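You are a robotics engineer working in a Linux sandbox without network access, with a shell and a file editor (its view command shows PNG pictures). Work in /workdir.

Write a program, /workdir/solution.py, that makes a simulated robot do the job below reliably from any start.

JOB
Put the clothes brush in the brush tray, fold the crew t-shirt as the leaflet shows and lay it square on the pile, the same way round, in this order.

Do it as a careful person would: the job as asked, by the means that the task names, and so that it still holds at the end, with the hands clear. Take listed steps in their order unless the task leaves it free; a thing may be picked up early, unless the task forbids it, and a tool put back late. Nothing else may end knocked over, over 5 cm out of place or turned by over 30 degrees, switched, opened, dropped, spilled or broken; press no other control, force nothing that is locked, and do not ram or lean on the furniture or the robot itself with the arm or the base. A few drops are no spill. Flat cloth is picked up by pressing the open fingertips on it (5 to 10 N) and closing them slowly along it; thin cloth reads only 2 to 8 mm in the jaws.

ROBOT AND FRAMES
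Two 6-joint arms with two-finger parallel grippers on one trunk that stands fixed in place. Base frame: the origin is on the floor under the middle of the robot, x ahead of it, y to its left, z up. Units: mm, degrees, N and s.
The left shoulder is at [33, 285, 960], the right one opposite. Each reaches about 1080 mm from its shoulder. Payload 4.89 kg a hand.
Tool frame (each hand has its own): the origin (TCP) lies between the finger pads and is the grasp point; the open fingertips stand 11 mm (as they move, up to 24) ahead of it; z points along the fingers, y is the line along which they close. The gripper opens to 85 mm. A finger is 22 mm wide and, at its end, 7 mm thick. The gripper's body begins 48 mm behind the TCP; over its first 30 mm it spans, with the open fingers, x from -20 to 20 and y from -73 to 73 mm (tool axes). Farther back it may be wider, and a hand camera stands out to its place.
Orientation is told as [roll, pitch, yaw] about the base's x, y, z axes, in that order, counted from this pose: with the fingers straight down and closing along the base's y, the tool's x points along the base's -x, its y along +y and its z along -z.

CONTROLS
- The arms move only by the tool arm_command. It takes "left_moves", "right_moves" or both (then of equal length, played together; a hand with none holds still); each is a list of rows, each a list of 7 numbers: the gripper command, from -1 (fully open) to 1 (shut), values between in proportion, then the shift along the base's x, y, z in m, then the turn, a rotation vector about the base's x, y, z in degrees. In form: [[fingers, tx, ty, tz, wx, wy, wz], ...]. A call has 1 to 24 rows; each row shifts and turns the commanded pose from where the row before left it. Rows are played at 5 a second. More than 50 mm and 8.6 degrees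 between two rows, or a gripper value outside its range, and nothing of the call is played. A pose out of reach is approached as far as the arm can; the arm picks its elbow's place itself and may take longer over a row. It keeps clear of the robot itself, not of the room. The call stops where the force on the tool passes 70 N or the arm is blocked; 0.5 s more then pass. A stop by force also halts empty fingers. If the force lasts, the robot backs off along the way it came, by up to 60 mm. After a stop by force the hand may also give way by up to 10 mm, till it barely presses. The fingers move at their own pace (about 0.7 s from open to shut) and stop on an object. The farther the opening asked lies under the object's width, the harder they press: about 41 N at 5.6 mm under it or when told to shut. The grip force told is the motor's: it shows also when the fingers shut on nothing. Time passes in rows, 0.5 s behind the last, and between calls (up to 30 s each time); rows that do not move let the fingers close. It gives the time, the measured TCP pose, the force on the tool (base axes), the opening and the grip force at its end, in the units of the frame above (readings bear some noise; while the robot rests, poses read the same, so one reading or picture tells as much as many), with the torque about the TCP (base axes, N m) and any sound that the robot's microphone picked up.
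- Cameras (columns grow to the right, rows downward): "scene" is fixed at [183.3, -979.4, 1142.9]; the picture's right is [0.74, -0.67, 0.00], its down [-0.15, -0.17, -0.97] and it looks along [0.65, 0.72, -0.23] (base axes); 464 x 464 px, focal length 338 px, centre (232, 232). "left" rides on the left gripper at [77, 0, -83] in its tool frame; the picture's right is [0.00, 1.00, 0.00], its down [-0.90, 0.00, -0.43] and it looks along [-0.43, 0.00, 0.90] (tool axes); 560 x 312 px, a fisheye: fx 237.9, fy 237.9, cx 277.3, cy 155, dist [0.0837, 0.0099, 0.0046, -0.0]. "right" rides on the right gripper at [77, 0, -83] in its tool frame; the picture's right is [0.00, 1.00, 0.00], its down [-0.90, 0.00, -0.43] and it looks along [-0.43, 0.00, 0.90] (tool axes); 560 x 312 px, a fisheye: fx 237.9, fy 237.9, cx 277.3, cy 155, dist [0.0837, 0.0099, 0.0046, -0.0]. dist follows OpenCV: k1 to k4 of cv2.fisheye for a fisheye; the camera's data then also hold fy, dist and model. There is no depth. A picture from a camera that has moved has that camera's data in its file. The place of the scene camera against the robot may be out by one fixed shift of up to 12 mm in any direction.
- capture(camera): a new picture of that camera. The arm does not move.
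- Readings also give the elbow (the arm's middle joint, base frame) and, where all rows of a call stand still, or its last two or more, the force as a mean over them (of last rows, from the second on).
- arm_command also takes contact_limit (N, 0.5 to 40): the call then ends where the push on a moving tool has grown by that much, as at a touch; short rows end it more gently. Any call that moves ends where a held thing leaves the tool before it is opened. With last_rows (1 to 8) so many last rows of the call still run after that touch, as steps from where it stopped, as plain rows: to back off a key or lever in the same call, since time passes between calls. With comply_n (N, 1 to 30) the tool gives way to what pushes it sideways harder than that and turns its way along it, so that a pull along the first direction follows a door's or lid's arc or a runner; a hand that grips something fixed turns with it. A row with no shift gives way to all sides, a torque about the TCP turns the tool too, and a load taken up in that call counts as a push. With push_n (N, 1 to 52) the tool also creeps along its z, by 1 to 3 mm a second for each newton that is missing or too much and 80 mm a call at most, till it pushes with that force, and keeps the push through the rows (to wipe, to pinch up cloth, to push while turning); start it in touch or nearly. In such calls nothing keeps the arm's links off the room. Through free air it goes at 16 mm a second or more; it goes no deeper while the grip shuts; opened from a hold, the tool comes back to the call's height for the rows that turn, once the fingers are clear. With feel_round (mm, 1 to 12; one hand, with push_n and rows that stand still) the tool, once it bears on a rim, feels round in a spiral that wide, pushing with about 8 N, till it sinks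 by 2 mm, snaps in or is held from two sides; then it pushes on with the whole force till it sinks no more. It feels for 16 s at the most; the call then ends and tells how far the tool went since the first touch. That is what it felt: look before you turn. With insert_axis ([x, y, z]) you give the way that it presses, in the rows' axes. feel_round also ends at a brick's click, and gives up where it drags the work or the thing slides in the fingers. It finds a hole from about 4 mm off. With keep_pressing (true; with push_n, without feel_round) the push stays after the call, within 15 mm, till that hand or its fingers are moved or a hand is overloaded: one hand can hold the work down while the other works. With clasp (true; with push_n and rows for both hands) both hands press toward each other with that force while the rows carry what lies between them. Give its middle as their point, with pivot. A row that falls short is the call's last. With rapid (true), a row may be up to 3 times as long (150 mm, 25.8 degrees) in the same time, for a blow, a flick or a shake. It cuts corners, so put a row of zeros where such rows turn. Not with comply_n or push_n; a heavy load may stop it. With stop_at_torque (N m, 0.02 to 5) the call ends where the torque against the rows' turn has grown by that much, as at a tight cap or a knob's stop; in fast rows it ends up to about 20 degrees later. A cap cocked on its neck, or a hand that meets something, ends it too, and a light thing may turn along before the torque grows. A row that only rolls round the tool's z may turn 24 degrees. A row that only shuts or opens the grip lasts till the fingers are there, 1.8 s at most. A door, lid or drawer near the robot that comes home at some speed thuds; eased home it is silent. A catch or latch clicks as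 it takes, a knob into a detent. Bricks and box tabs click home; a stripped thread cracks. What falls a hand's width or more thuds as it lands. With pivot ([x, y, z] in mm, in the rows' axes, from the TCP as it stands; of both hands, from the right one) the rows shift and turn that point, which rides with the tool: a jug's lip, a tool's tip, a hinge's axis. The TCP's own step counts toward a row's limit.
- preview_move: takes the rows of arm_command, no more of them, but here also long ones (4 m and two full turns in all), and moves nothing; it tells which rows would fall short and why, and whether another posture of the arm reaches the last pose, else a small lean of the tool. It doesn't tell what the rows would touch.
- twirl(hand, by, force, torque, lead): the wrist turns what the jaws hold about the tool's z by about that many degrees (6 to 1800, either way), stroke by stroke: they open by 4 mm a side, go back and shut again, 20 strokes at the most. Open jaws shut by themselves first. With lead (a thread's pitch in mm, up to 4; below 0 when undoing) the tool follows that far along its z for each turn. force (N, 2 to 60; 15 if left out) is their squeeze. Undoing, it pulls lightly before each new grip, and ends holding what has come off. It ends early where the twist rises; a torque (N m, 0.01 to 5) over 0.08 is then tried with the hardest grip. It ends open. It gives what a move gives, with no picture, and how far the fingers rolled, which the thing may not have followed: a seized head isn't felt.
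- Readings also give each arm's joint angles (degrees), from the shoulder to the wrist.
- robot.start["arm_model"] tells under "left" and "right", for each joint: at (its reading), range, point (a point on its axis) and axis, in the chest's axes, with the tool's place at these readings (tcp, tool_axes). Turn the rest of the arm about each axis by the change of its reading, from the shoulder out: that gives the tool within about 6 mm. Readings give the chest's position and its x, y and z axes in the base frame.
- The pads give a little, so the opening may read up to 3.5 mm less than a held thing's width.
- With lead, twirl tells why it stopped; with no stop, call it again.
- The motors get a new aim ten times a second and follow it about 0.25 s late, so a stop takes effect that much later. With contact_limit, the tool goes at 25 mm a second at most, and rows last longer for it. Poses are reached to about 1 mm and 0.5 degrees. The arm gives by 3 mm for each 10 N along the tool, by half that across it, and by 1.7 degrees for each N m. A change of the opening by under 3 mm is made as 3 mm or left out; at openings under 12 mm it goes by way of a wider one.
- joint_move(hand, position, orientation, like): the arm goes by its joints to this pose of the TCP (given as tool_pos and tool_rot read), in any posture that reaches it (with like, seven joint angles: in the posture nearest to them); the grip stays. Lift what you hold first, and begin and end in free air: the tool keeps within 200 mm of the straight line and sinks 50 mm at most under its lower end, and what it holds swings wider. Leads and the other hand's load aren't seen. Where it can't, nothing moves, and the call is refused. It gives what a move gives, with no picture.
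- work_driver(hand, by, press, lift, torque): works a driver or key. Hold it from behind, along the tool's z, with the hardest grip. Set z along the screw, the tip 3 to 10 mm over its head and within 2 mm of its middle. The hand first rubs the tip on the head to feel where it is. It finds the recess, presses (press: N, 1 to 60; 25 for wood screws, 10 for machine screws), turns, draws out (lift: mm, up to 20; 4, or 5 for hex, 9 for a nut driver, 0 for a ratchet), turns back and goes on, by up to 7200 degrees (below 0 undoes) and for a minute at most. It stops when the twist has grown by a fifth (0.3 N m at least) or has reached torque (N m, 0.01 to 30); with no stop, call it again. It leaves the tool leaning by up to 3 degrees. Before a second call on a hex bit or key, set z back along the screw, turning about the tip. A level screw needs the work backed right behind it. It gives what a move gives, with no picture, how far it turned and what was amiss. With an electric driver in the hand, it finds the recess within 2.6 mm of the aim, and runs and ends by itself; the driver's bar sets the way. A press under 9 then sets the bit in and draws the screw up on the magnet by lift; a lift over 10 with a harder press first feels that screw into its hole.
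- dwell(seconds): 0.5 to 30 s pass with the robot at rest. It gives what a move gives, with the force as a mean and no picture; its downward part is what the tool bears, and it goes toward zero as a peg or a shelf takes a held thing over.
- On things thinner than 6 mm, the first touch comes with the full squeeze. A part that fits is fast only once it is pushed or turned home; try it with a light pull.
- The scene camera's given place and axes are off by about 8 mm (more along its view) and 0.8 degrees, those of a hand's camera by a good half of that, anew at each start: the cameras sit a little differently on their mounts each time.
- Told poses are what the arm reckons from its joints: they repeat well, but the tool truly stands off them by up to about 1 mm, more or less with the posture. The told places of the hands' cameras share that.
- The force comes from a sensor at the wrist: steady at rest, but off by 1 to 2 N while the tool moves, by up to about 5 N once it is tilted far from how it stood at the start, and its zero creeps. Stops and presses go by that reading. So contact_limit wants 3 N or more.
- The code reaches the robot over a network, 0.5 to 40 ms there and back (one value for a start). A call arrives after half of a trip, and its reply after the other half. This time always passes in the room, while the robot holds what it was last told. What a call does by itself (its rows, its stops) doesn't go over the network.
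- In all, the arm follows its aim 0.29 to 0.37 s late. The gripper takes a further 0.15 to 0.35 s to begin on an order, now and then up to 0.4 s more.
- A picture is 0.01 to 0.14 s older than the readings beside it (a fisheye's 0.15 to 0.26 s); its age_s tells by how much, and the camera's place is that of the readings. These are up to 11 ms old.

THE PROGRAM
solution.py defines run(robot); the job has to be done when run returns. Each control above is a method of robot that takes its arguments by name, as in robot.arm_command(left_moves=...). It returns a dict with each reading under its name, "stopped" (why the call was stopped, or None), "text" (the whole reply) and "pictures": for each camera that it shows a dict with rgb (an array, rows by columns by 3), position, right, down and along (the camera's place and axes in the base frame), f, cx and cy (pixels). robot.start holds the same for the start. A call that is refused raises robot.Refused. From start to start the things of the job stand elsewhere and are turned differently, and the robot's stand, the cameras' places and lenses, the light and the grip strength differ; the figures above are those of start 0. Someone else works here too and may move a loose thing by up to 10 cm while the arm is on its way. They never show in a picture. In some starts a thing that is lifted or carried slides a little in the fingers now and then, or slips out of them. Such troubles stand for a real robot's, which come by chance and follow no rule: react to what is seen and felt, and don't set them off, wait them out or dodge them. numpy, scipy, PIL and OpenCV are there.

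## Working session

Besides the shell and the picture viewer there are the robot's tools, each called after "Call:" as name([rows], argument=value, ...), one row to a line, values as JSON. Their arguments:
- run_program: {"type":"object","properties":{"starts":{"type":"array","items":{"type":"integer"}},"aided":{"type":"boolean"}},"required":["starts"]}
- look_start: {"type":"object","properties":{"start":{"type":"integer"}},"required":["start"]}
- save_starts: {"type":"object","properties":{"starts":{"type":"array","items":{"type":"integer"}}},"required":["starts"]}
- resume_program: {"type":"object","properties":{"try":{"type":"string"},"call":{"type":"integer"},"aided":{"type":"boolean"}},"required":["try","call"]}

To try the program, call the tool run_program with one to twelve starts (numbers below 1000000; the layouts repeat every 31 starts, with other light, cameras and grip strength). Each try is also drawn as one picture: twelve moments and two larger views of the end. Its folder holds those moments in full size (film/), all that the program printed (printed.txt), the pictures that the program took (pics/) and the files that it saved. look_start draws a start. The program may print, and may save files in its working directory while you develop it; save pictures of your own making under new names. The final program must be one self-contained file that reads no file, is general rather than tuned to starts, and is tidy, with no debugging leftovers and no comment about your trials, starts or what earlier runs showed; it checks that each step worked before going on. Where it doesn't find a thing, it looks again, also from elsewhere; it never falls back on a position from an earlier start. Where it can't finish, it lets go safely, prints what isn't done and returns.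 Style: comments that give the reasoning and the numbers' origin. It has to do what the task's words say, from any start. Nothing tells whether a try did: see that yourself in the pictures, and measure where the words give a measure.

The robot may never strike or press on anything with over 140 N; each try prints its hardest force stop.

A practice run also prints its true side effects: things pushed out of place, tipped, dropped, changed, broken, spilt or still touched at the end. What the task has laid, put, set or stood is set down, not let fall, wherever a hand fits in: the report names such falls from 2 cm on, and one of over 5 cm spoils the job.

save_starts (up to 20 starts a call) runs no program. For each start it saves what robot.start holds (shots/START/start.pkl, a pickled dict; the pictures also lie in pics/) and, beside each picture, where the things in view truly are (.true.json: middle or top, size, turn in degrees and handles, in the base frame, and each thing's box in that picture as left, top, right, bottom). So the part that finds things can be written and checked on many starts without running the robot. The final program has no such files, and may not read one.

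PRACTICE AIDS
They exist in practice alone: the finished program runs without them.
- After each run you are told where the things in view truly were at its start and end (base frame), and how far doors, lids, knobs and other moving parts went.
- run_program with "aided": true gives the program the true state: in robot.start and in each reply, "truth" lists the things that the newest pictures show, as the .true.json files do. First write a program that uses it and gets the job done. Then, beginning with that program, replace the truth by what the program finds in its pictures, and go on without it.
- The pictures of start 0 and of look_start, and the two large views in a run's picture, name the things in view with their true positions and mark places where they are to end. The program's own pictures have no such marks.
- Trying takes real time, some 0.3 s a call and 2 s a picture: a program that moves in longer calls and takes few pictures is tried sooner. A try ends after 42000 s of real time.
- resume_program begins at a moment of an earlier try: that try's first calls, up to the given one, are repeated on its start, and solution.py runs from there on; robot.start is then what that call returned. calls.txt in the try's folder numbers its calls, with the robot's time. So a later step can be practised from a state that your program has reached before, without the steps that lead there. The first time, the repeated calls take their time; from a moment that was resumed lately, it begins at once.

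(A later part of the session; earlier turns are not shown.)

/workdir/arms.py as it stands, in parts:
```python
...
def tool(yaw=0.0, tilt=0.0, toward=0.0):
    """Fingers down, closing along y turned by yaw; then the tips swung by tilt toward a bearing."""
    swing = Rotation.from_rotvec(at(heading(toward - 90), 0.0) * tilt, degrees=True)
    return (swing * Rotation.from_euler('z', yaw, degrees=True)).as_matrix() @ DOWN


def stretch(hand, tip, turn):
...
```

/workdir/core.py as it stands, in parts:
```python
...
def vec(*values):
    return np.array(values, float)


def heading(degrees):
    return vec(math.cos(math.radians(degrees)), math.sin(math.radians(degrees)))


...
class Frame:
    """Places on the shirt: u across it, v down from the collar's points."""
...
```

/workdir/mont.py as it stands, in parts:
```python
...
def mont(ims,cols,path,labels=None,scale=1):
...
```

```bash
cd /workdir && ls runs v | head -120; cat steps.py show.py mock2.py last.py mont.py; cat runs/012_start9/log.txt | cut -c1-220 | head -90
```

```text
runs:
002_start1
004_start0
005_start0
006_start31
007_start0
007_start18
007_start7
008_start0
008_start18
008_start19
008_start20
008_start25
008_start4
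008_start7
008_start9
009_start0
009_start1
009_start11
009_start13
009_start14
009_start19
009_start23
009_start24
009_start3
009_start5
009_start6
009_start7
010_start14
010_start19
010_start23
010_start3
010_start6
010_start7
011_start31
011_start37
011_start54
011_start60
012_start0
012_start1
012_start10
012_start11
012_start14
012_start19
012_start2
012_start23
012_start24
012_start6
012_start7
012_start9
013_start23
014_start24
015_start0
015_start1
015_start14
015_start2
015_start3
015_start4
015_start5
015_start7

v:
a.png
b.png
leaf.png
left0.png
left12.png
left24.png
right0.png
right12.png
right24.png
scene0.png
scene12.png
scene24.png
# top views after each measured step:  steps.py RUN out starts...
import sys,glob,json
from show import topview,overlay,mont,L
import numpy as np,cv2
def pairs(r):
    fs=sorted(glob.glob(r+'/pics/*.png'));out=[]
    for a,b,c in zip(fs,fs[1:],fs[2:]):
        if a.endswith('left.png') and b.endswith('right.png') and c.endswith('scene.png') and '000' not in a:
            if json.load(open(a[:-4]+'.json'))['position'][2]>1270: out.append((a,b))
    return out
if __name__=='__main__':
    run,out=sys.argv[1:3];ims=[];lab=[]
    for s in sys.argv[3:]:
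        r=f'runs/{run}_start{s}';ps=pairs(r)[:4]
        for k in range(4):
            if k>=len(ps): ims.append(np.zeros((10,10,3),np.uint8));lab.append('');continue
            D=[L.loadpic(f) for f in ps[k]];y=(D[0]['position'][1]+D[1]['position'][1])/2
            im,px=topview(D,748,590,1190,y-400,y+420,1.75);ims.append(im);lab.append(f'{s}/{k}')
    mont(ims,4,out,lab)
from core import *
import oldlib as L, glob
from mont import mont
def topview(pics,z=745,x0=540,x1=1200,y0=-450,y1=560,mm=1.6):
    X,Y=np.meshgrid(np.arange(x1,x0,-mm),np.arange(y1,y0,-mm),indexing='ij');P=np.stack([X,Y,np.full_like(X,z)],-1)
    best=np.full(X.shape,1e9);out=np.zeros(X.shape+(3,),np.uint8)
    for p in pics:
        o=L.ortho(p,z,x0,x1,y0,y1,mm);d=np.linalg.norm(P-p['position'],axis=-1)
        uv=L.project(p,P)
        bad=(uv[...,1]>182)&((abs(uv[...,0]-190)<60+(uv[...,1]-182))&(uv[...,0]<212)|(abs(uv[...,0]-370)<60+(uv[...,1]-182))&(uv[...,0]>350))|(uv[...,1]>290)|(uv[...,1]<0)|(uv[...,0]<0)|(uv[...,0]>559)
        d=d+bad*1e4;m=d<best;out[m]=o[m];best[m]=d[m]
    im=L.grid(out[...,::-1],x1,y1,mm)
    px=lambda q:(int(round((y1-q[1])/mm)),int(round((x1-q[0])/mm)))
    return im,px
def overlay(im,px,corners=None,pts=None,marks=()):
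    if corners is not None: cv2.polylines(im,[np.array([px(c) for c in corners])],False,(0,255,0),1)
    if pts is not None:
        for q in pts: cv2.circle(im,px(q),1,(255,0,255),-1)
    for q in marks: cv2.drawMarker(im,px(q),(255,255,255),cv2.MARKER_TILTED_CROSS,9,1)
    return im
# kinematic dry run of the cloth steps, finders stubbed
import sys
args=sys.argv[1:];sys.argv=sys.argv[:1]
exec(open('mock.py').read())
for n in map(int,args):
    d=f'/tmp/mock/x_start{n}';os.makedirs(d,exist_ok=True);os.chdir(d);print('== start',n)
    if os.path.exists('log.txt'): os.remove('log.txt')
    G={};exec(compile(open('/workdir/solution.py').read(),'/workdir/solution.py','exec'),G)
    r=M(n);T={t['name']:t for t in r.start['truth']};Frame=G['Frame'];vec=G['vec']
    c=T['orange crew t-shirt']['centre'];dx,dy=round(c[0]-845),round(c[1]-15)
    pc=T['folded crew t-shirt'];ang=pc['yaw']+90;pile=Frame(*(vec(*pc['centre'][:2])+G['heading'](ang)*181),ang)
    G['fit_outline']=lambda pics,o,g,*a,**k:(np.array(g,float),None,np.zeros(3))
    G['find_neck']=lambda *a:Frame(NECK[0]+dx,NECK[1]+dy,NECK[2]);NECK=(1043,62,1.3)
    G['find_pile']=lambda *a:pile
    G['find_heap']=lambda *a:np.array([[650+dx,-300+dy],[1050+dx,370+dy]])
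    G['STOP_EARLY']=False
    J=G['Job']
    def survey(s): s.edge,s.left_end=600+dx,650+dy;s.tray=type('T',(),dict(centre=vec(720,400)))
    J.survey=survey;J.stow_brush=J.look_into_tray=lambda s:True;J.shift_tray=lambda s,g:None
    for name in ('spread','fold_near_side','draw_near','fold_hem','turn_over','slide_onto_pile','inspect'):
        def wrap(f,name=name):
            def g(s,*a):
                t=r.l['t'];o=f(s,*a);print(' ',name,round(r.l['t']-t,1),None if o is None else np.round(o[:3]));return o
            return g
        setattr(J,name,wrap(getattr(J,name)))
    G['run'](r)
import sys,glob
from mont import mont
import cv2
run,out,n=sys.argv[1],sys.argv[2],int(sys.argv[3]);ims=[];lab=[]
for s in sys.argv[4:]:
    fs=sorted(glob.glob(f'runs/{run}_start{s}/pics/*scene.png'))[-n:]
    ims+=[cv2.imread(f)[110:,20:420] for f in fs];lab+=[s+':'+f[-13:-10] for f in fs]
mont(ims,n,out,lab,min(1,4.7/n))
import sys,cv2,numpy as np
def mont(ims,cols,path,labels=None,scale=1):
    ims=[cv2.resize(i,None,fx=scale,fy=scale,interpolation=cv2.INTER_AREA if scale<1 else cv2.INTER_CUBIC) if scale!=1 else i.copy() for i in ims]
    h=max(i.shape[0] for i in ims);w=max(i.shape[1] for i in ims)
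    rows=(len(ims)+cols-1)//cols
    M=np.zeros((rows*h,cols*w,3),np.uint8)
    for k,i in enumerate(ims):
        if i.ndim==2:i=cv2.cvtColor(i,cv2.COLOR_GRAY2BGR)
        if labels: 
            cv2.putText(i,str(labels[k]),(4,18),0,0.6,(0,0,0),4);cv2.putText(i,str(labels[k]),(4,18),0,0.6,(0,255,255),1)
        M[k//cols*h:k//cols*h+i.shape[0],k%cols*w:k%cols*w+i.shape[1]]=i
    cv2.imwrite(path,M)
if __name__=='__main__':
    out,cols,scale=sys.argv[1],int(sys.argv[2]),float(sys.argv[3])
    fs=sys.argv[4:]
    mont([cv2.imread(f) for f in fs],cols,out,[f.split('/')[-1][:-4] for f in fs],scale)
{'rot': 70, 'g3': 'ii', 'g4': 'press', 'g5': 'ii', 'g6': ('i', 50), 'g7': ('i', 50), 'sep': 0}
mount [0.0, 0.0, 0.0, 0.0, 0.0, 0.0] [0.2, 0.27, 0.18, 3.28, -0.69, -0.36] table 600.0 698.0
brush [ 828.9 -433.8  812. ] 14.03624439239502
   truth {'name': 'clothes brush', 'centre': [833.0, -436.0, 796.0], 'size': [42.0, 130.0, 33.0], 'yaw': -76.0, 'tilt': 0, 'foot_top_z': [779.0, 812.0]}
brush grip t=20.9 real=86 l:[ 559.7  559.5 1080. ] F[-0.3, -0.8, -0.7] gap 85.3/0.0 r:[ 829.3 -434.9  788.8] F[0.3, 0.2, 0.8] gap 42.0/42.7 
   !off right stopped in row 12 (right hand): the force on the tool changed by as much as was asked; the [ 692. -238.  735.] [ 692.  -236.5  749.8]
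brush down t=27.7 real=114 l:[ 559.7  559.5 1079.9] F[0.0, -0.5, -0.5] gap 85.3/0.0 r:[ 692.  -236.5  749.8] F[0.1, 0.1, 0.7] gap 42.0/41.9 stopped in row 12 (right hand): the force on the tool changed by as much as was 
brush [ 692.7 -238.8  775. ] 0.0
   truth {'name': 'clothes brush', 'centre': [695.0, -236.0, 756.0], 'size': [42.0, 130.0, 33.0], 'yaw': -90.0, 'tilt': 0, 'foot_top_z': [740.0, 773.0]}
brush grip t=46.8 real=175 l:[ 684.7 -235.6  750.8] F[-0.1, 0.2, 0.9] gap 42.0/42.4 r:[ 559.9 -620.6 1079.5] F[0.1, 0.1, 0.1] gap 85.3/0.1 
tray [677.4 382.4] 101.040940284729
   !off left stopped in row 11 (left hand): the force on the tool changed by as much as was asked; the  [678.8 375.5 739. ] [678.5 374.8 756.9]
brush down t=57.2 real=218 l:[678.5 374.8 756.9] F[0.1, -0.4, 0.1] gap 42.0/42.3 r:[ 559.9 -620.6 1079.5] F[0.5, 0.3, -0.3] gap 85.3/0.1 stopped in row 11 (left hand): the force on the tool changed by as much as was aske
tray [677.3 374.7] 101.040940284729 [194.  104.1] brush (array([673.2, 363.1, 775. ]), -78.69006729125977)
   truth {'name': 'clothes brush', 'centre': [681.0, 364.0, 760.0], 'size': [42.0, 130.0, 33.0], 'yaw': -169.0, 'tilt': 0, 'foot_top_z': [744.0, 777.0]}
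   truth {'name': 'brush tray', 'centre': [684.0, 375.0, 751.0], 'size': [95.0, 180.0, 22.0], 'yaw': 11.0, 'tilt': 0, 'foot_top_z': [740.0, 762.0]}
tray grip t=68.1 real=252 l:[659.7 462.4 750.6] F[-0.9, -0.6, 0.0] gap 2.7/37.6 r:[ 559.9 -620.6 1079.5] F[0.6, 0.5, 0.1] gap 85.3/0.1 
tray [677.7 610.8] 100.53918361663818 [180.  104.2] brush (array([672.3, 604.5, 775. ]), -78.69006729125977)
   truth {'name': 'clothes brush', 'centre': [680.0, 605.0, 760.0], 'size': [42.0, 130.0, 33.0], 'yaw': -169.0, 'tilt': 0, 'foot_top_z': [744.0, 777.0]}
   truth {'name': 'brush tray', 'centre': [683.0, 616.0, 751.0], 'size': [95.0, 180.0, 22.0], 'yaw': 11.0, 'tilt': 0, 'foot_top_z': [740.0, 762.0]}
pile [ 843.7 -447.2] 2.781250460779601
   truth {'name': 'folded crew t-shirt', 'centre': [844.0, -448.0, 769.0], 'size': [286.0, 372.0, 20.0], 'yaw': -87.0, 'tilt': 0, 'foot_top_z': [760.0, 779.0]}
   truth {'name': 'folded crew t-shirt', 'centre': [848.0, -441.0, 749.0], 'size': [286.0, 372.0, 20.0], 'yaw': -90.0, 'tilt': 0, 'foot_top_z': [736.0, 762.0]}
neck [1045.8  110.7] 1.3805710153026047
  press t=90.7 real=444 l:[978.4 266.  745.8] F[0.3, -0.1, 2.7] gap 39.9/0.6 r:[942.5 -29.2 768.3] F[-0.5, 0.8, -0.1] gap 40.3/0.0 
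  press t=91.6 real=511 l:[978.5 266.  745.7] F[-0.4, -0.2, 4.6] gap 39.9/0.9 r:[942.4 -29.2 768. ] F[-0.6, 1.3, 0.4] gap 40.3/0.1 
  pinched t=97.9 real=1041 l:[978.4 266.1 756.7] F[0.1, -1.3, -1.6] gap 4.4/10.1 r:[942.2 -29.4 781.9] F[-0.4, 1.5, -0.1] gap 2.3/42.8 
   truth {'name': 'orange crew t-shirt', 'centre': [848.0, 70.0, 750.0], 'corners': [[883.0, -261.0, 742.0], [1040.0, 202.0, 746.0], [827.0, 423.0, 742.0], [648.0, -49.0, 741.0]], 'top_z': 810.0, 'own_corners': [[928.0, 
up t=101.5 real=1201 l:[ 600.1  314.1 1126.3] F[-0.2, -0.4, 0.2] gap 4.0/9.9 r:[ 600.  -210.6 1188.2] F[0.1, 0.7, -1.1] gap 2.3/43.2 
   truth {'name': 'orange crew t-shirt', 'centre': [614.0, 93.0, 930.0], 'corners': [[653.0, -230.0, 882.0], [791.0, 287.0, 743.0], [553.0, 392.0, 910.0], [589.0, -208.0, 1200.0]], 'top_z': 1211.0, 'own_corners': [[589.0
hang span 585.0 tension 1.1 t=104.3 real=1316 l:[ 450.4  354.2 1126.8] F[0.3, -1.0, -0.5] gap 4.0/9.1 r:[ 450.3 -230.5 1189.4] F[0.4, 1.3, -0.7] gap 2.3/42.9 
hang span 595.0 tension 1.0 t=105.2 real=1345 l:[ 449.9  364.  1126.4] F[-0.6, -0.7, -0.9] gap 4.0/8.8 r:[ 450.2 -230.4 1189.5] F[0.6, 1.3, -0.9] gap 2.3/42.4 
hang span 605.0 tension 1.8 t=106.1 real=1372 l:[ 449.9  374.1 1126. ] F[-0.1, -1.8, 0.0] gap 4.0/9.1 r:[ 450.2 -230.2 1189.5] F[0.6, 1.7, -1.0] gap 2.3/42.9 
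hang span 615.0 tension 2.3 t=107.0 real=1399 l:[ 450.4  383.8 1126.1] F[0.0, -2.4, -0.7] gap 4.0/9.1 r:[ 450.2 -230.1 1189.5] F[0.5, 2.3, -1.3] gap 2.3/42.8 
   truth {'name': 'orange crew t-shirt', 'centre': [457.0, 109.0, 945.0], 'corners': [[453.0, -240.0, 1167.0], [491.0, -242.0, 982.0], [488.0, 399.0, 1039.0], [431.0, 440.0, 903.0]], 'top_z': 1212.0, 'own_corners': [[440
edge t=110.4 real=1502 l:[639.4 384.  780.8] F[-0.7, -2.9, -0.8] gap 4.0/8.7 r:[ 701.5 -230.   782.3] F[-1.2, 2.2, -0.5] gap 2.3/42.5 
   truth {'name': 'orange crew t-shirt', 'centre': [608.0, 108.0, 613.0], 'corners': [[563.0, -245.0, 419.0], [721.0, -241.0, 780.0], [608.0, 441.0, 574.0], [598.0, 438.0, 729.0]], 'top_z': 805.0, 'own_corners': [[692.0,
far t=113.8 real=1664 l:[1057.8  387.5  760.3] F[-0.8, -1.9, -1.4] gap 4.0/9.0 r:[1050.1 -230.1  758.3] F[-0.9, 3.1, 0.2] gap 2.3/42.7 
   truth {'name': 'orange crew t-shirt', 'centre': [866.0, 129.0, 744.0], 'corners': [[623.0, -209.0, 755.0], [1067.0, -244.0, 764.0], [1068.0, 406.0, 752.0], [593.0, 364.0, 738.0]], 'top_z': 784.0, 'own_corners': [[1036
  before letting go t=116.9 real=1809 l:[1057.5  387.4  760.2] F[-0.5, -1.2, -0.9] gap 4.0/8.5 r:[ 919.  -216.   761.2] F[0.9, 0.9, 0.3] gap 2.3/42.7 
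   truth {'name': 'orange crew t-shirt', 'centre': [858.0, 130.0, 745.0], 'corners': [[992.0, -244.0, 749.0], [1068.0, 406.0, 752.0], [593.0, 364.0, 738.0], [623.0, -209.0, 755.0]], 'top_z': 783.0, 'own_corners': [[910.0
  guess [ 921.   465.6   83.5  140.   140.  -248.   677.     0.     0. ]
  FIT   [ 917.7  453.2   84.2  158.9  156.2 -230.3  689.7    2.7   -5.3] seen 0.86 good 0.85 pics 
  measured t=122.1 real=1892 l:[ 689.7  406.4 1193.9] F[-0.1, 0.2, -0.8] gap 84.8/0.1 r:[ 689.7 -130.8 1194.1] F[-0.2, 0.5, 0.0] gap 85.3/0.0 
   truth {'name': 'orange crew t-shirt', 'centre': [859.0, 130.0, 744.0], 'corners': [[994.0, -244.0, 748.0], [1070.0, 403.0, 750.0], [593.0, 364.0, 738.0], [624.0, -209.0, 755.0]], 'top_z': 777.0, 'own_corners': [[903.0
== fold_near_side
  sleeve [-271.3  136.8] corner [-201.3  669.7] near -128.0 -125.83729645499113
  press t=126.8 real=1920 l:[634.5 345.4 741.9] F[-1.3, -0.6, 4.9] gap 40.3/0.4 r:[ 649.8 -193.5  741.6] F[-0.5, 0.8, 4.0] gap 39.9/0.2 
  press t=127.7 real=1947 l:[634.6 345.4 741.8] F[-1.7, -0.9, 7.5] gap 40.3/0.4 r:[ 649.8 -193.7  741.4] F[-0.5, 1.9, 6.8] gap 39.9/0.5 
  pinched t=134.0 real=2182 l:[633.7 345.5 752.6] F[-0.8, -0.4, 0.0] gap 2.3/6.4 r:[ 648.7 -193.2  752.1] F[0.5, 0.9, -0.6] gap 4.0/10.9 
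   truth {'name': 'orange crew t-shirt', 'centre': [846.0, 131.0, 744.0], 'corners': [[978.0, -243.0, 749.0], [1057.0, 404.0, 749.0], [578.0, 353.0, 718.0], [632.0, -207.0, 750.0]], 'top_z': 777.0, 'own_corners': [[887.0
  before letting go t=136.8 real=2303 l:[889.6 320.1 763.7] F[-0.7, 0.3, 0.2] gap 2.3/6.0 r:[ 769.2 -205.1  763.9] F[0.6, -0.1, -0.6] gap 3.6/10.1 
   truth {'name': 'orange crew t-shirt', 'centre': [887.0, 127.0, 747.0], 'corners': [[979.0, -243.0, 749.0], [1057.0, 404.0, 749.0], [779.0, 437.0, 745.0], [726.0, -222.0, 742.0]], 'top_z': 777.0, 'own_corners': [[888.0
  guess [ 917.7  453.2   84.2  158.9  156.2 -128.  -125.8  689.7  689.7]
  FIT   [ 907.4  448.2   83.6  158.   155.5 -143.3 -128.2  681.8  686.6] seen 0.99 good 0.95 pics 
  measured t=142.2 real=2387 l:[ 689.1  394.6 1195. ] F[-0.4, -0.6, -0.6] gap 84.8/0.0 r:[ 688.4 -143.4 1193.8] F[0.0, 0.8, -0.2] gap 85.3/0.0 
   truth {'name': 'orange crew t-shirt', 'centre': [887.0, 127.0, 747.0], 'corners': [[979.0, -243.0, 749.0], [1057.0, 404.0, 748.0], [779.0, 437.0, 745.0], [720.0, -219.0, 754.0]], 'top_z': 777.0, 'own_corners': [[888.0
== draw_near
  press t=146.3 real=2428 l:[776.8 378.5 744.7] F[-2.2, 0.2, 6.5] gap 30.0/0.8 r:[ 727.5 -189.8  744.2] F[-1.0, 0.2, 7.6] gap 30.4/0.1 
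  before letting go t=148.1 real=2525 l:[638.6 360.1 744.1] F[1.9, -0.5, 5.2] gap 30.0/0.1 r:[ 647.5 -209.6  743.6] F[2.6, 0.9, 6.6] gap 30.9/0.3 
   truth {'name': 'orange crew t-shirt', 'centre': [781.0, 121.0, 747.0], 'corners': [[645.0, -241.0, 743.0], [912.0, -237.0, 748.0], [921.0, 414.0, 748.0], [638.0, 415.0, 749.0]], 'top_z': 777.0, 'own_corners': [[819.0,
  guess [ 759.3  442.5   89.5  158.   155.5 -143.3 -128.2  681.8  686.6]
  FIT   [ 767.3  444.2   89.8  156.4  157.4 -144.1 -129.3  681.8  685.2] seen 0.99 good 0.97 pics 
  measured t=153.4 real=2647 l:[ 689.1  383.8 1195.1] F[-0.4, -0.5, -0.9] gap 85.3/0.0 r:[ 688.9 -157.9 1194.6] F[-0.1, 0.5, -0.4] gap 85.3/0.0 
   truth {'name': 'orange crew t-shirt', 'centre': [781.0, 121.0, 747.0], 'corners': [[643.0, -239.0, 746.0], [912.0, -237.0, 748.0], [921.0, 414.0, 748.0], [639.0, 416.0, 747.0]], 'top_z': 777.0, 'own_corners': [[820.0,
== fold_hem
  press t=159.8 real=2684 l:[ 660.8 -211.6  744.4] F[-0.6, -0.2, 4.1] gap 39.9/0.1 r:[ 894.5 -210.2  744. ] F[-0.5, 0.3, 3.7] gap 39.9/0.4 
  press t=160.7 real=2715 l:[ 660.9 -211.7  744.2] F[-1.7, 0.2, 4.7] gap 39.9/0.0 r:[ 894.6 -210.2  743.7] F[-1.2, -0.1, 4.7] gap 39.9/0.0 
  pinched t=167.9 real=3040 l:[ 660.7 -211.4  755.6] F[-0.1, -0.3, -1.0] gap 4.0/13.3 r:[ 893.7 -210.7  755.6] F[0.1, 0.8, -0.5] gap 7.1/21.3 
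   truth {'name': 'orange crew t-shirt', 'centre': [781.0, 112.0, 747.0], 'corners': [[642.0, -226.0, 746.0], [906.0, -223.0, 749.0], [922.0, 405.0, 749.0], [643.0, 410.0, 749.0]], 'top_z': 784.0, 'own_corners': [[825.0,
  drag 110
dragged t=169.7 real=3123 l:[ 660.3 -303.   807.8] F[-0.2, -0.3, -0.2] gap 4.0/12.9 r:[ 893.7 -302.4  808.6] F[-0.3, 0.8, -0.4] gap 7.1/20.3 
   truth {'name': 'orange crew t-shirt', 'centre': [786.0, 12.0, 754.0], 'corners': [[644.0, -320.0, 797.0], [905.0, -315.0, 801.0], [931.0, 302.0, 748.0], [653.0, 311.0, 750.0]], 'top_z': 830.0, 'own_corners': [[821.0, 
apex t=172.6 real=3223 l:[656.8  41.3 940.8] F[-0.8, -0.3, -0.3] gap 4.0/12.8 r:[890.1  37.5 941. ] F[-0.9, 0.7, 0.0] gap 7.1/20.2 
   truth {'name': 'orange crew t-shirt', 'centre': [786.0, 86.0, 781.0], 'corners': [[637.0, -61.0, 741.0], [938.0, -59.0, 752.0], [933.0, 302.0, 747.0], [653.0, 311.0, 749.0]], 'top_z': 958.0, 'own_corners': [[811.0, 33
  before letting go t=175.8 real=3349 l:[655.2 234.3 772.4] F[-0.7, -1.1, 0.7] gap 4.0/13.0 r:[888.6 227.9 773.5] F[-1.9, 1.4, 0.9] gap 7.1/20.0 
   truth {'name': 'orange crew t-shirt', 'centre': [787.0, 135.0, 752.0], 'corners': [[638.0, -16.0, 746.0], [941.0, -12.0, 753.0], [932.0, 304.0, 745.0], [652.0, 311.0, 749.0]], 'top_z': 794.0, 'own_corners': [[810.0, 2
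  guess [ 766.8  334.2   89.8  156.4  156.9 -144.1 -136.7  362.   362. ]
  FIT   [ 774.7  337.    89.7  155.2  172.4 -141.5 -141.3  361.   366.5] seen 0.99 good 0.96 pics 
  measured t=182.2 real=3453 l:[ 688.9  275.6 1195.3] F[0.0, -0.7, -0.5] gap 85.3/0.0 r:[ 689.7 -266.7 1195.8] F[0.4, 0.9, 0.2] gap 84.8/0.0 
   truth {'name': 'orange crew t-shirt', 'centre': [787.0, 135.0, 751.0], 'corners': [[638.0, -16.0, 746.0], [941.0, -12.0, 752.0], [932.0, 304.0, 746.0], [652.0, 311.0, 749.0]], 'top_z': 786.0, 'own_corners': [[816.0, 2
== turn_over
  press t=186.9 real=3525 l:[901.9   1.4 749. ] F[-0.9, -0.2, 5.8] gap 50.4/0.8 r:[675.6  -6.4 746.1] F[-0.5, -0.7, 5.5] gap 50.0/0.8 
  press t=187.8 real=3570 l:[902.    1.5 748.8] F[-1.2, -0.3, 6.0] gap 50.4/0.8 r:[676.3  -6.4 745.5] F[-1.1, -1.0, 7.1] gap 50.4/1.6 
  press t=188.8 real=3611 l:[902.1   1.7 748.2] F[-1.4, -0.4, 7.1] gap 50.8/0.8 r:[676.3  -6.4 745.5] F[-0.9, -1.2, 7.2] gap 50.4/0.9 
  pinched t=194.2 real=3926 l:[879.1   1.  759. ] F[-1.5, -0.3, 0.0] gap 8.0/40.9 r:[697.4  -5.8 755.7] F[1.1, -0.1, 0.3] gap 8.0/38.6 
   truth {'name': 'orange crew t-shirt', 'centre': [786.0, 132.0, 752.0], 'corners': [[681.0, -19.0, 745.0], [907.0, -11.0, 747.0], [934.0, 298.0, 748.0], [652.0, 309.0, 750.0]], 'top_z': 789.0, 'own_corners': [[824.0, 2
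  lay offset 195 60
   !off left  [ 880.3  146.8 1146.8] [879.   63.  878.9]
   !off right  [ 698.6  147.6 1146.8] [697.5  56.  873.6]
```

View /workdir/start0/pics/000_scene.png

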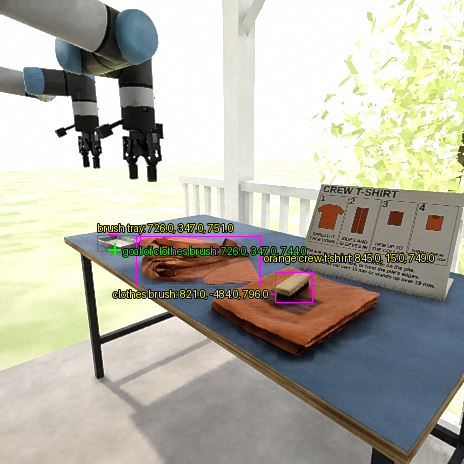

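View /workdir/v/leaf.png

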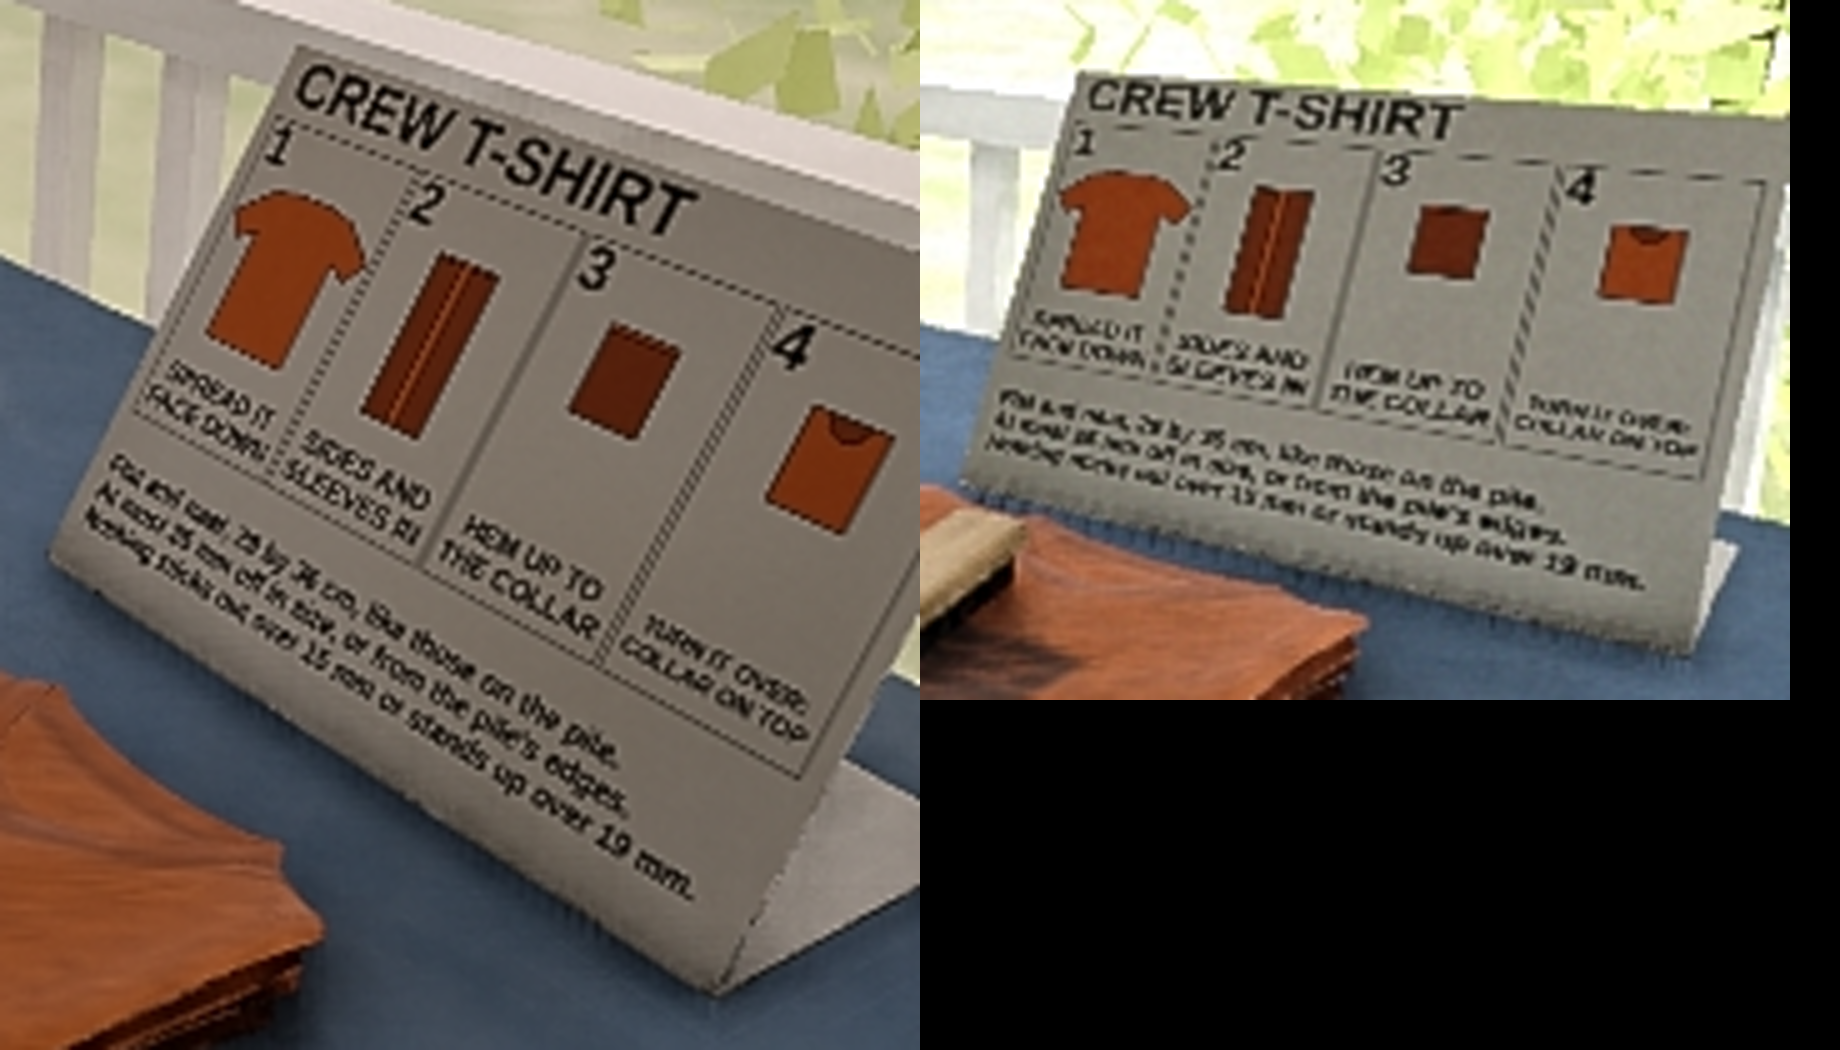

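```bash
cd /workdir && python3 steps.py 012 v/a.png 9 14 2 && cat mock.py && tail -5 runs/012_start9/log.txt | cut -c1-900; cat runs/012_start9/calls.txt | cut -c1-200 | sed -n 70,130p
```

```text
import sys,os,pickle,json,runpy,numpy as np
from oldlib import *
class Refused(Exception):pass
class M:
    Refused=Refused
    def __init__(s,n):
        s.start=pickle.load(open(f'/workdir/shots/{n%31}/start.pkl','rb'));T={}
        for c in('scene','left','right'):
            for t in json.load(open(f'/workdir/shots/{n%31}/pics/000_{c}.true.json'))['things']:T[t['name']]=t
        T.setdefault('folded crew t-shirt',dict(name='folded crew t-shirt',centre=[T['clothes brush']['centre'][0]+15,T['clothes brush']['centre'][1]-5,770],yaw=-90));s.start['truth']=list(T.values());s.l=dict(s.start);s.l['text']=''
    def capture(s,camera): return dict(truth=s.start['truth'],pictures={camera:s.start['pictures'][camera]})
    def dwell(s,seconds): s.l['t']+=seconds;return dict(s.l)
    def arm_command(s,**k):
        n=0
        for h in HANDS:
            rows=k.get(h+'_moves')
            if rows is None: continue
            assert 1<=len(rows)<=24 and n in(0,len(rows));n=len(rows)
            p=np.array(s.l[h+'_tool_pos'],float);R=rpy(*s.l[h+'_tool_rot']);m=3 if k.get('rapid') else 1
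            for r in rows:
                r=np.array(r,float);assert r.shape==(7,) and abs(r[0])<=1 and np.linalg.norm(r[1:4])<=.05*m and np.linalg.norm(r[4:])<=8.6*m,r
                p=p+r[1:4]*1000;R=Rot.from_rotvec(r[4:],degrees=True).as_matrix()@R
                if stretch(h,p,R)>812: print('!!REACH',h,p.round(),round(stretch(h,p,R)))
            s.l[h+'_tool_pos']=p.round(1).tolist();s.l[h+'_tool_rot']=to_rpy(R).round(1).tolist();s.l[h+'_finger_gap']=max(2.3,round((1-r[0])*42.5,1))
        s.l['t']=round(s.l['t']+n*.2+.5,1);return dict(s.l)
for n in map(int,sys.argv[1:]):
    d=f'/tmp/mock/x_start{n}';os.makedirs(d,exist_ok=True);os.chdir(d);print('== start',n)
    runpy.run_path('/workdir/solution.py')['run'](M(n))
  shut t=233.3 real=5505 l:[ 651.    38.4 1105.9] F[-0.3, 0.1, -0.3] gap 85.3/0.2 r:[ 805.5 -393.1  776.3] F[4.0, 1.1, 10.7] gap 0.0/33.0 
   !off right stopped in row 3 (right hand): the held thing left the tool; the commanded pose is now the [ 803.  -393.8  784.9] [ 802.5 -393.6  783.5]
  pinched t=234.5 real=5536 l:[ 651.3   38.2 1105.7] F[-0.5, 0.1, 0.0] gap 85.3/0.0 r:[ 802.5 -393.6  783.5] F[0.6, 0.3, -0.3] gap 0.0/34.1 stopped in row 3 (right hand): the held thing left the tool; the commanded pose is now the measured one
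   truth {'name': 'orange crew t-shirt', 'centre': [677.0, -257.0, 767.0], 'corners': [[581.0, -393.0, 742.0], [888.0, -351.0, 789.0], [861.0, -158.0, 744.0], [533.0, -148.0, 737.0]], 'top_z': 826.0, 'own_corners': [[734.0, -185.0, 742.0], [792.0, -334.0, 781.0], [809.0, -316.0, 783.0], [717.0, -230.0, 757.0]], 'lies_open': 0.25, 'neck': [881.0, -236.0, 742.0]}
Not done: the cloth would not come up
70 101.5 s arm_command
71 101.5 s capture
72 104.3 s arm_command
73 105.2 s arm_command
74 106.1 s arm_command
75 107.0 s arm_command
76 107.0 s capture
77 107.1 s capture
78 107.1 s capture
79 110.4 s arm_command
80 110.4 s capture
81 113.8 s arm_command
82 113.8 s capture
83 116.9 s arm_command
84 116.9 s capture
85 116.9 s capture
86 116.9 s capture
87 118.8 s arm_command
88 122.1 s arm_command
89 122.1 s capture
90 122.2 s capture
91 122.2 s capture
92 125.7 s arm_command
93 126.8 s arm_command
94 127.7 s arm_command
95 134.0 s arm_command
96 134.1 s capture
97 134.1 s capture
98 134.1 s capture
99 136.8 s arm_command
100 136.8 s capture
101 136.8 s capture
102 136.9 s capture
103 138.9 s arm_command
104 142.2 s arm_command
105 142.2 s capture
106 142.3 s capture
107 142.3 s capture
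108 145.2 s arm_command
109 146.3 s arm_command
110 148.1 s arm_command
111 148.1 s capture
112 148.1 s capture
113 148.1 s capture
114 150.7 s arm_command
115 153.4 s arm_command
116 153.4 s capture
117 153.4 s capture
118 153.5 s capture
119 156.0 s arm_command
120 158.7 s arm_command
121 159.8 s arm_command
122 160.7 s arm_command
123 167.9 s arm_command
124 167.9 s capture
125 167.9 s capture
126 168.0 s capture
127 169.7 s arm_command
128 169.7 s capture
129 172.6 s arm_command
130 172.6 s capture
```

View /workdir/v/a.png

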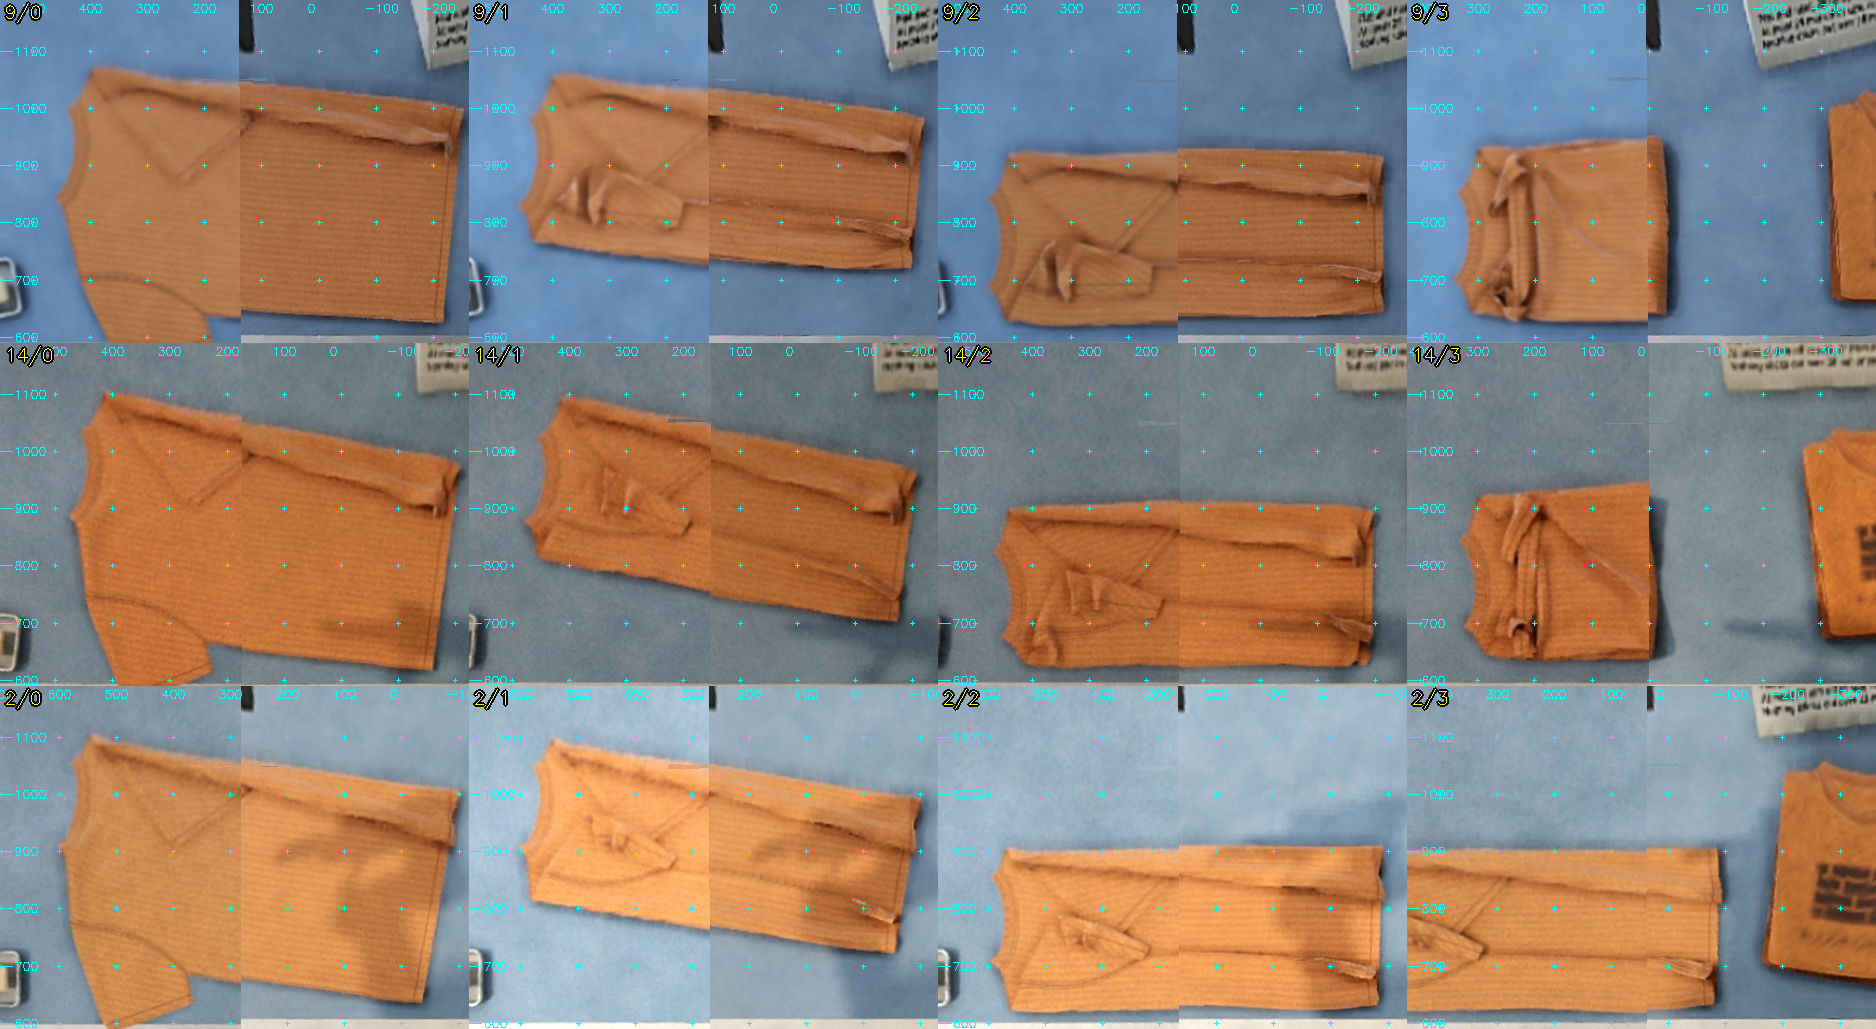

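```bash
cd /workdir && cat > rel.py <<'E'
import sys,glob,json,cv2,numpy as np
from mont import mont
ims=[];lab=[]
for s in (9,14,2):
    fs=sorted(glob.glob(f'runs/012_start{s}/pics/*.png'))
    low=[f for f in fs if not f.endswith('scene.png') and json.load(open(f[:-4]+'.json'))['position'][2]<930 and int(f.split('/')[-1][:3])>20]
    print([f.split('/')[-1][:-4] for f in low])
    for f in low[:8][1:]:
        if len(ims)%7 in range(7): ims.append(cv2.imread(f)[60:300,150:410]);lab.append(f'{s}:'+f.split('/')[-1][:-4])
mont(ims,7,'v/a.png',lab,1)
E
python3 rel.py
```

```text
['082_left', '083_right', '100_left', '101_right', '113_left', '114_right', '117_left', '118_right', '128_left', '129_right', '142_left', '143_right', '150_left', '151_right', '165_left', '166_right', '177_left', '178_right', '193_right', '204_right']
['084_left', '085_right', '101_left', '102_right', '115_left', '116_right', '119_left', '120_right', '132_left', '133_right', '136_left', '137_right', '150_left', '151_right', '158_left', '159_right', '172_left', '173_right', '183_left', '184_right', '203_right', '209_right', '218_right']
['083_left', '084_right', '103_left', '104_right', '116_left', '117_right', '120_left', '121_right', '131_left', '132_right', '146_left', '147_right', '170_left', '171_right', '181_left', '182_right', '197_right', '202_right', '210_right']
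```

View /workdir/v/a.png

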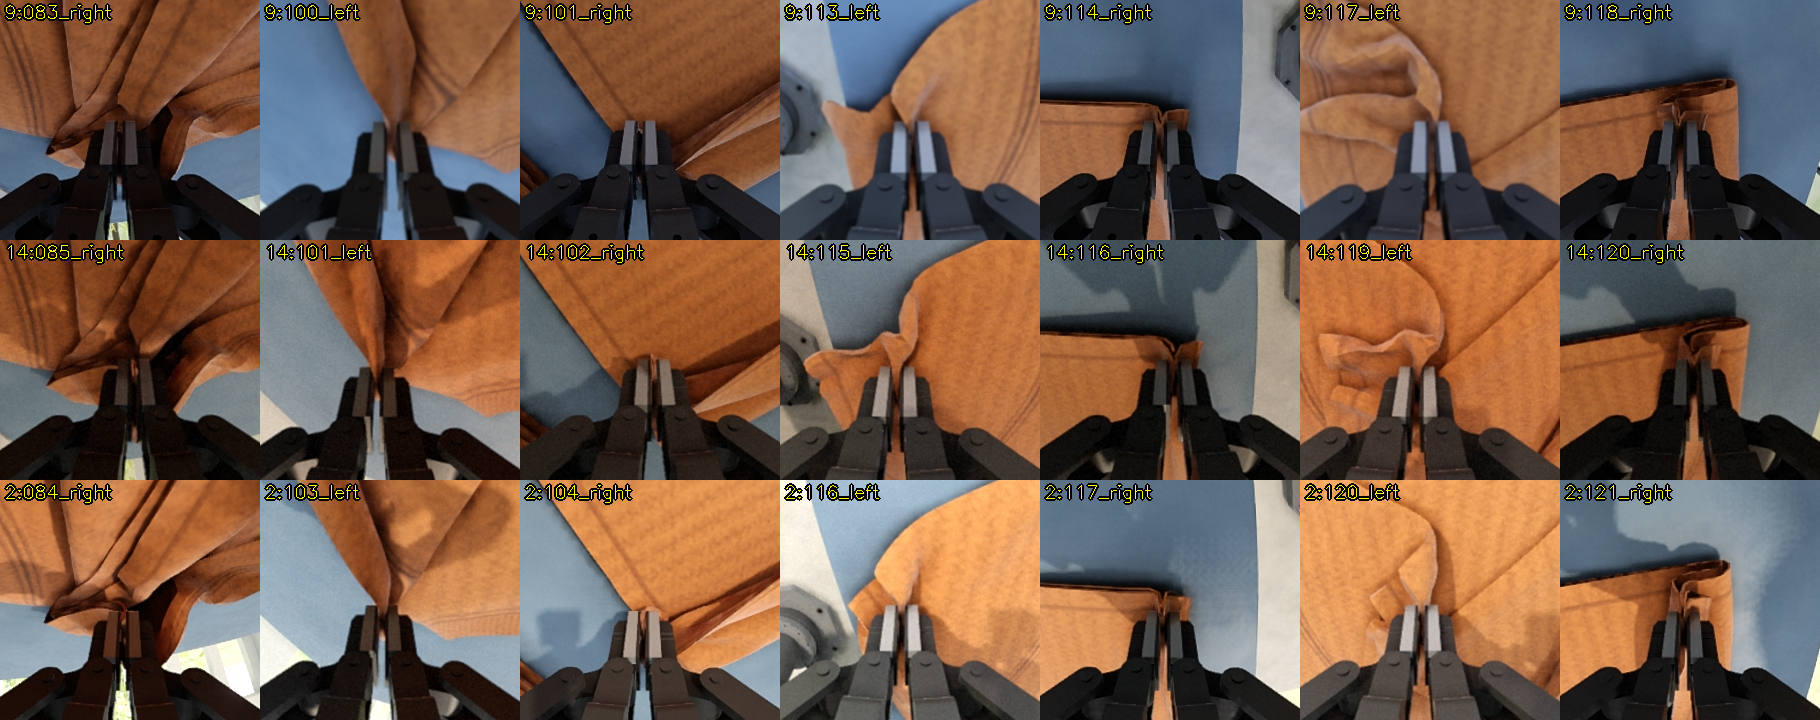

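```bash
cd /workdir && cat > t4.py <<'E'
import json,pickle,numpy as np
exec(open('core.py').read()+open('arms.py').read())
am=pickle.load(open('shots/0/start.pkl','rb'))['arm_model']
print(am['right'] if len(str(am['right']))<1500 else str(am['right'])[:1500])
for n in range(31):
    T={}
    for c in('scene','left','right'):
        for t in json.load(open(f'shots/{n}/pics/000_{c}.true.json'))['things']:
            if t['name'] not in T or t['centre'][2]>T[t['name']]['centre'][2]: T[t['name']]=t
    c=T['orange crew t-shirt']['centre'];dx,dy=round(c[0]-845),round(c[1]-15)
    pc=T.get('folded crew t-shirt')
    if not pc: print(n,dx,dy,'?',T['clothes brush']['centre']);continue
    ang=pc['yaw']+90;pile=Frame(*(vec(*pc['centre'][:2])+heading(ang)*181),ang)
    e=pile(-143,np.linspace(40,367,30));left=e[e[:,0]<600+dx+300][:,1].max()
    y=left+5+680-45;tip=vec(600+dx+38,y,742)
    t=next((t for t in range(0,62,2) if stretch('right',tip,tool(40,t,40))<=805),None)
    lf=[v for k,v in T.items() if 'leaf' in k]
    print(n,dx,dy,pc['centre'][:2],round(ang),'left',round(left),'pinch y',round(y),'tilt',t,[(l['centre'],l['size'],l['yaw']) for l in lf])
E
python3 t4.py
```

```text
{'at': [6.42, 4.96, 0.0, 95.94, 100.9, 90.03, 6.46], 'range': [[-170.0, 170.0], [-95.0, 112.0], [0.0, 0.0], [2.0, 164.0], [-66.0, 273.0], [-170.0, 170.0], [-175.0, 175.0]], 'point': [[60.0, -420.0, 0.0], [44.6, -282.9, 0.0], [44.6, -282.9, 0.0], [95.7, -408.9, 423.4], [478.2, -365.9, 349.3], [464.0, -239.7, 349.3], [563.4, -228.6, 249.3]], 'axis': [[0.0, 0.0, 1.0], [-0.1118, 0.9937, 0.0], [0.0, 0.0, 0.0], [-0.1118, 0.9937, 0.0], [0.1118, -0.9937, 0.0], [-0.9937, -0.1118, 0.0], [0.0001, -0.0005, -1.0]], 'slides': [False, False, False, False, False, False, False], 'tcp': [563.4, -228.6, 107.2], 'tool_axes':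 [[-1.0, 0.0007, -0.0001], [0.0007, 1.0, -0.0005], [0.0001, -0.0005, -1.0]]}Traceback (most recent call last):
  File "/workdir/t4.py", line 9, in <module>
    if t['name'] not in T or t['centre'][2]>T[t['name']]['centre'][2]: T[t['name']]=t
                             ~^^^^^^^^^^
KeyError: 'centre'
```

```bash
cd /workdir && sed -i "s/if t\['name'\] not in T or t\['centre'\]\[2\]>T\[t\['name'\]\]\['centre'\]\[2\]:/if 'centre' in t and (t['name'] not in T or t['centre'][2]>T[t['name']]['centre'][2]):/; /^print(am/d" t4.py && python3 t4.py; cat shots/3/pics/000_scene.true.json | cut -c1-1800
```

```text
0 0 0 ? [821.0, -484.0, 796.0]
1 0 100 ? [838.0, -384.0, 796.0]
2 0 200 ? [843.0, -310.0, 796.0]
3 0 100 [861.0, -393.0] -2 left -244 pinch y 396 tilt 22 []
4 0 50 ? [848.0, -448.0, 796.0]
5 0 100 ? [846.0, -402.0, 796.0]
6 50 150 ? [890.0, -364.0, 796.0]
7 0 0 [842.0, -512.0] 7 left -361 pinch y 279 tilt 0 []
8 0 200 ? [807.0, -301.0, 796.0]
9 0 50 [844.0, -448.0] 3 left -302 pinch y 338 tilt 10 []
10 50 100 ? [876.0, -371.0, 796.0]
11 0 200 ? [845.0, -322.0, 796.0]
12 0 100 ? [833.0, -392.0, 796.0]
13 50 150 ? [910.0, -349.0, 796.0]
14 0 100 ? [859.0, -419.0, 796.0]
15 0 150 [864.0, -359.0] 9 left -210 pinch y 430 tilt 32 []
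16 0 100 [852.0, -420.0] 10 left -266 pinch y 374 tilt 16 []
17 0 150 [836.0, -376.0] 3 left -230 pinch y 410 tilt 26 []
18 0 0 ? [852.0, -478.0, 796.0]
19 0 50 ? [851.0, -472.0, 796.0]
20 0 50 [841.0, -438.0] -1 left -292 pinch y 348 tilt 12 []
21 0 200 [830.0, -311.0] 2 left -166 pinch y 474 tilt 54 []
22 0 50 ? [836.0, -458.0, 796.0]
23 50 200 ? [876.0, -315.0, 796.0]
24 0 150 [866.0, -388.0] -1 left -242 pinch y 398 tilt 22 []
25 0 0 ? [842.0, -513.0, 796.0]
26 0 150 ? [839.0, -356.0, 796.0]
27 50 150 ? [882.0, -360.0, 796.0]
28 0 50 ? [828.0, -461.0, 796.0]
29 0 50 ? [827.0, -479.0, 796.0]
30 0 100 [842.0, -439.0] 2 left -294 pinch y 346 tilt 12 []
{"time_s": 0.0, "things": [{"name": "clothes brush", "centre": [850.0, -380.0, 796.0], "size": [42.0, 130.0, 33.0], "yaw": -81.0, "tilt": 0, "foot_top_z": [779.0, 812.0], "box": [303, 188, 348, 209]}, {"name": "crew tray", "top": [694.0, 403.0, 744.0], "size": [89.0, 174.0], "yaw": -16.0}, {"name": "orange crew t-shirt", "centre": [845.0, 115.0, 749.0], "corners": [[871.0, -217.0, 742.0], [1051.0, 238.0, 742.0], [805.0, 470.0, 742.0], [650.0, -10.0, 742.0]], "top_z": 811.0, "own_corners": [[927.0, 14.0, 775.0], [772.0, 181.0, 765.0], [892.0, -200.0, 741.0], [832.0, 467.0, 741.0]], "lies_open": 0.5, "neck": [1032.0, 158.0, 742.0], "box": [36, 213, 294, 324]}, {"name": "brush tray", "centre": [694.0, 403.0, 751.0], "size": [95.0, 180.0, 22.0], "yaw": -16.0, "tilt": 0, "foot_top_z": [740.0, 762.0], "box": [45, 304, 165, 365]}, {"name": "folded crew t-shirt", "centre": [861.0, -393.0, 769.0], "size": [286.0, 372.0, 20.0], "yaw": -92.0, "tilt": 0, "foot_top_z": [760.0, 779.0], "box": [257, 185, 402, 232]}, {"name": "folded crew t-shirt", "centre": [866.0, -392.0, 749.0], "size": [286.0, 372.0, 20.0], "yaw": -94.0, "tilt": 0, "foot_top_z":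 [736.0, 762.0], "box": [257, 206, 402, 241]}]}
```

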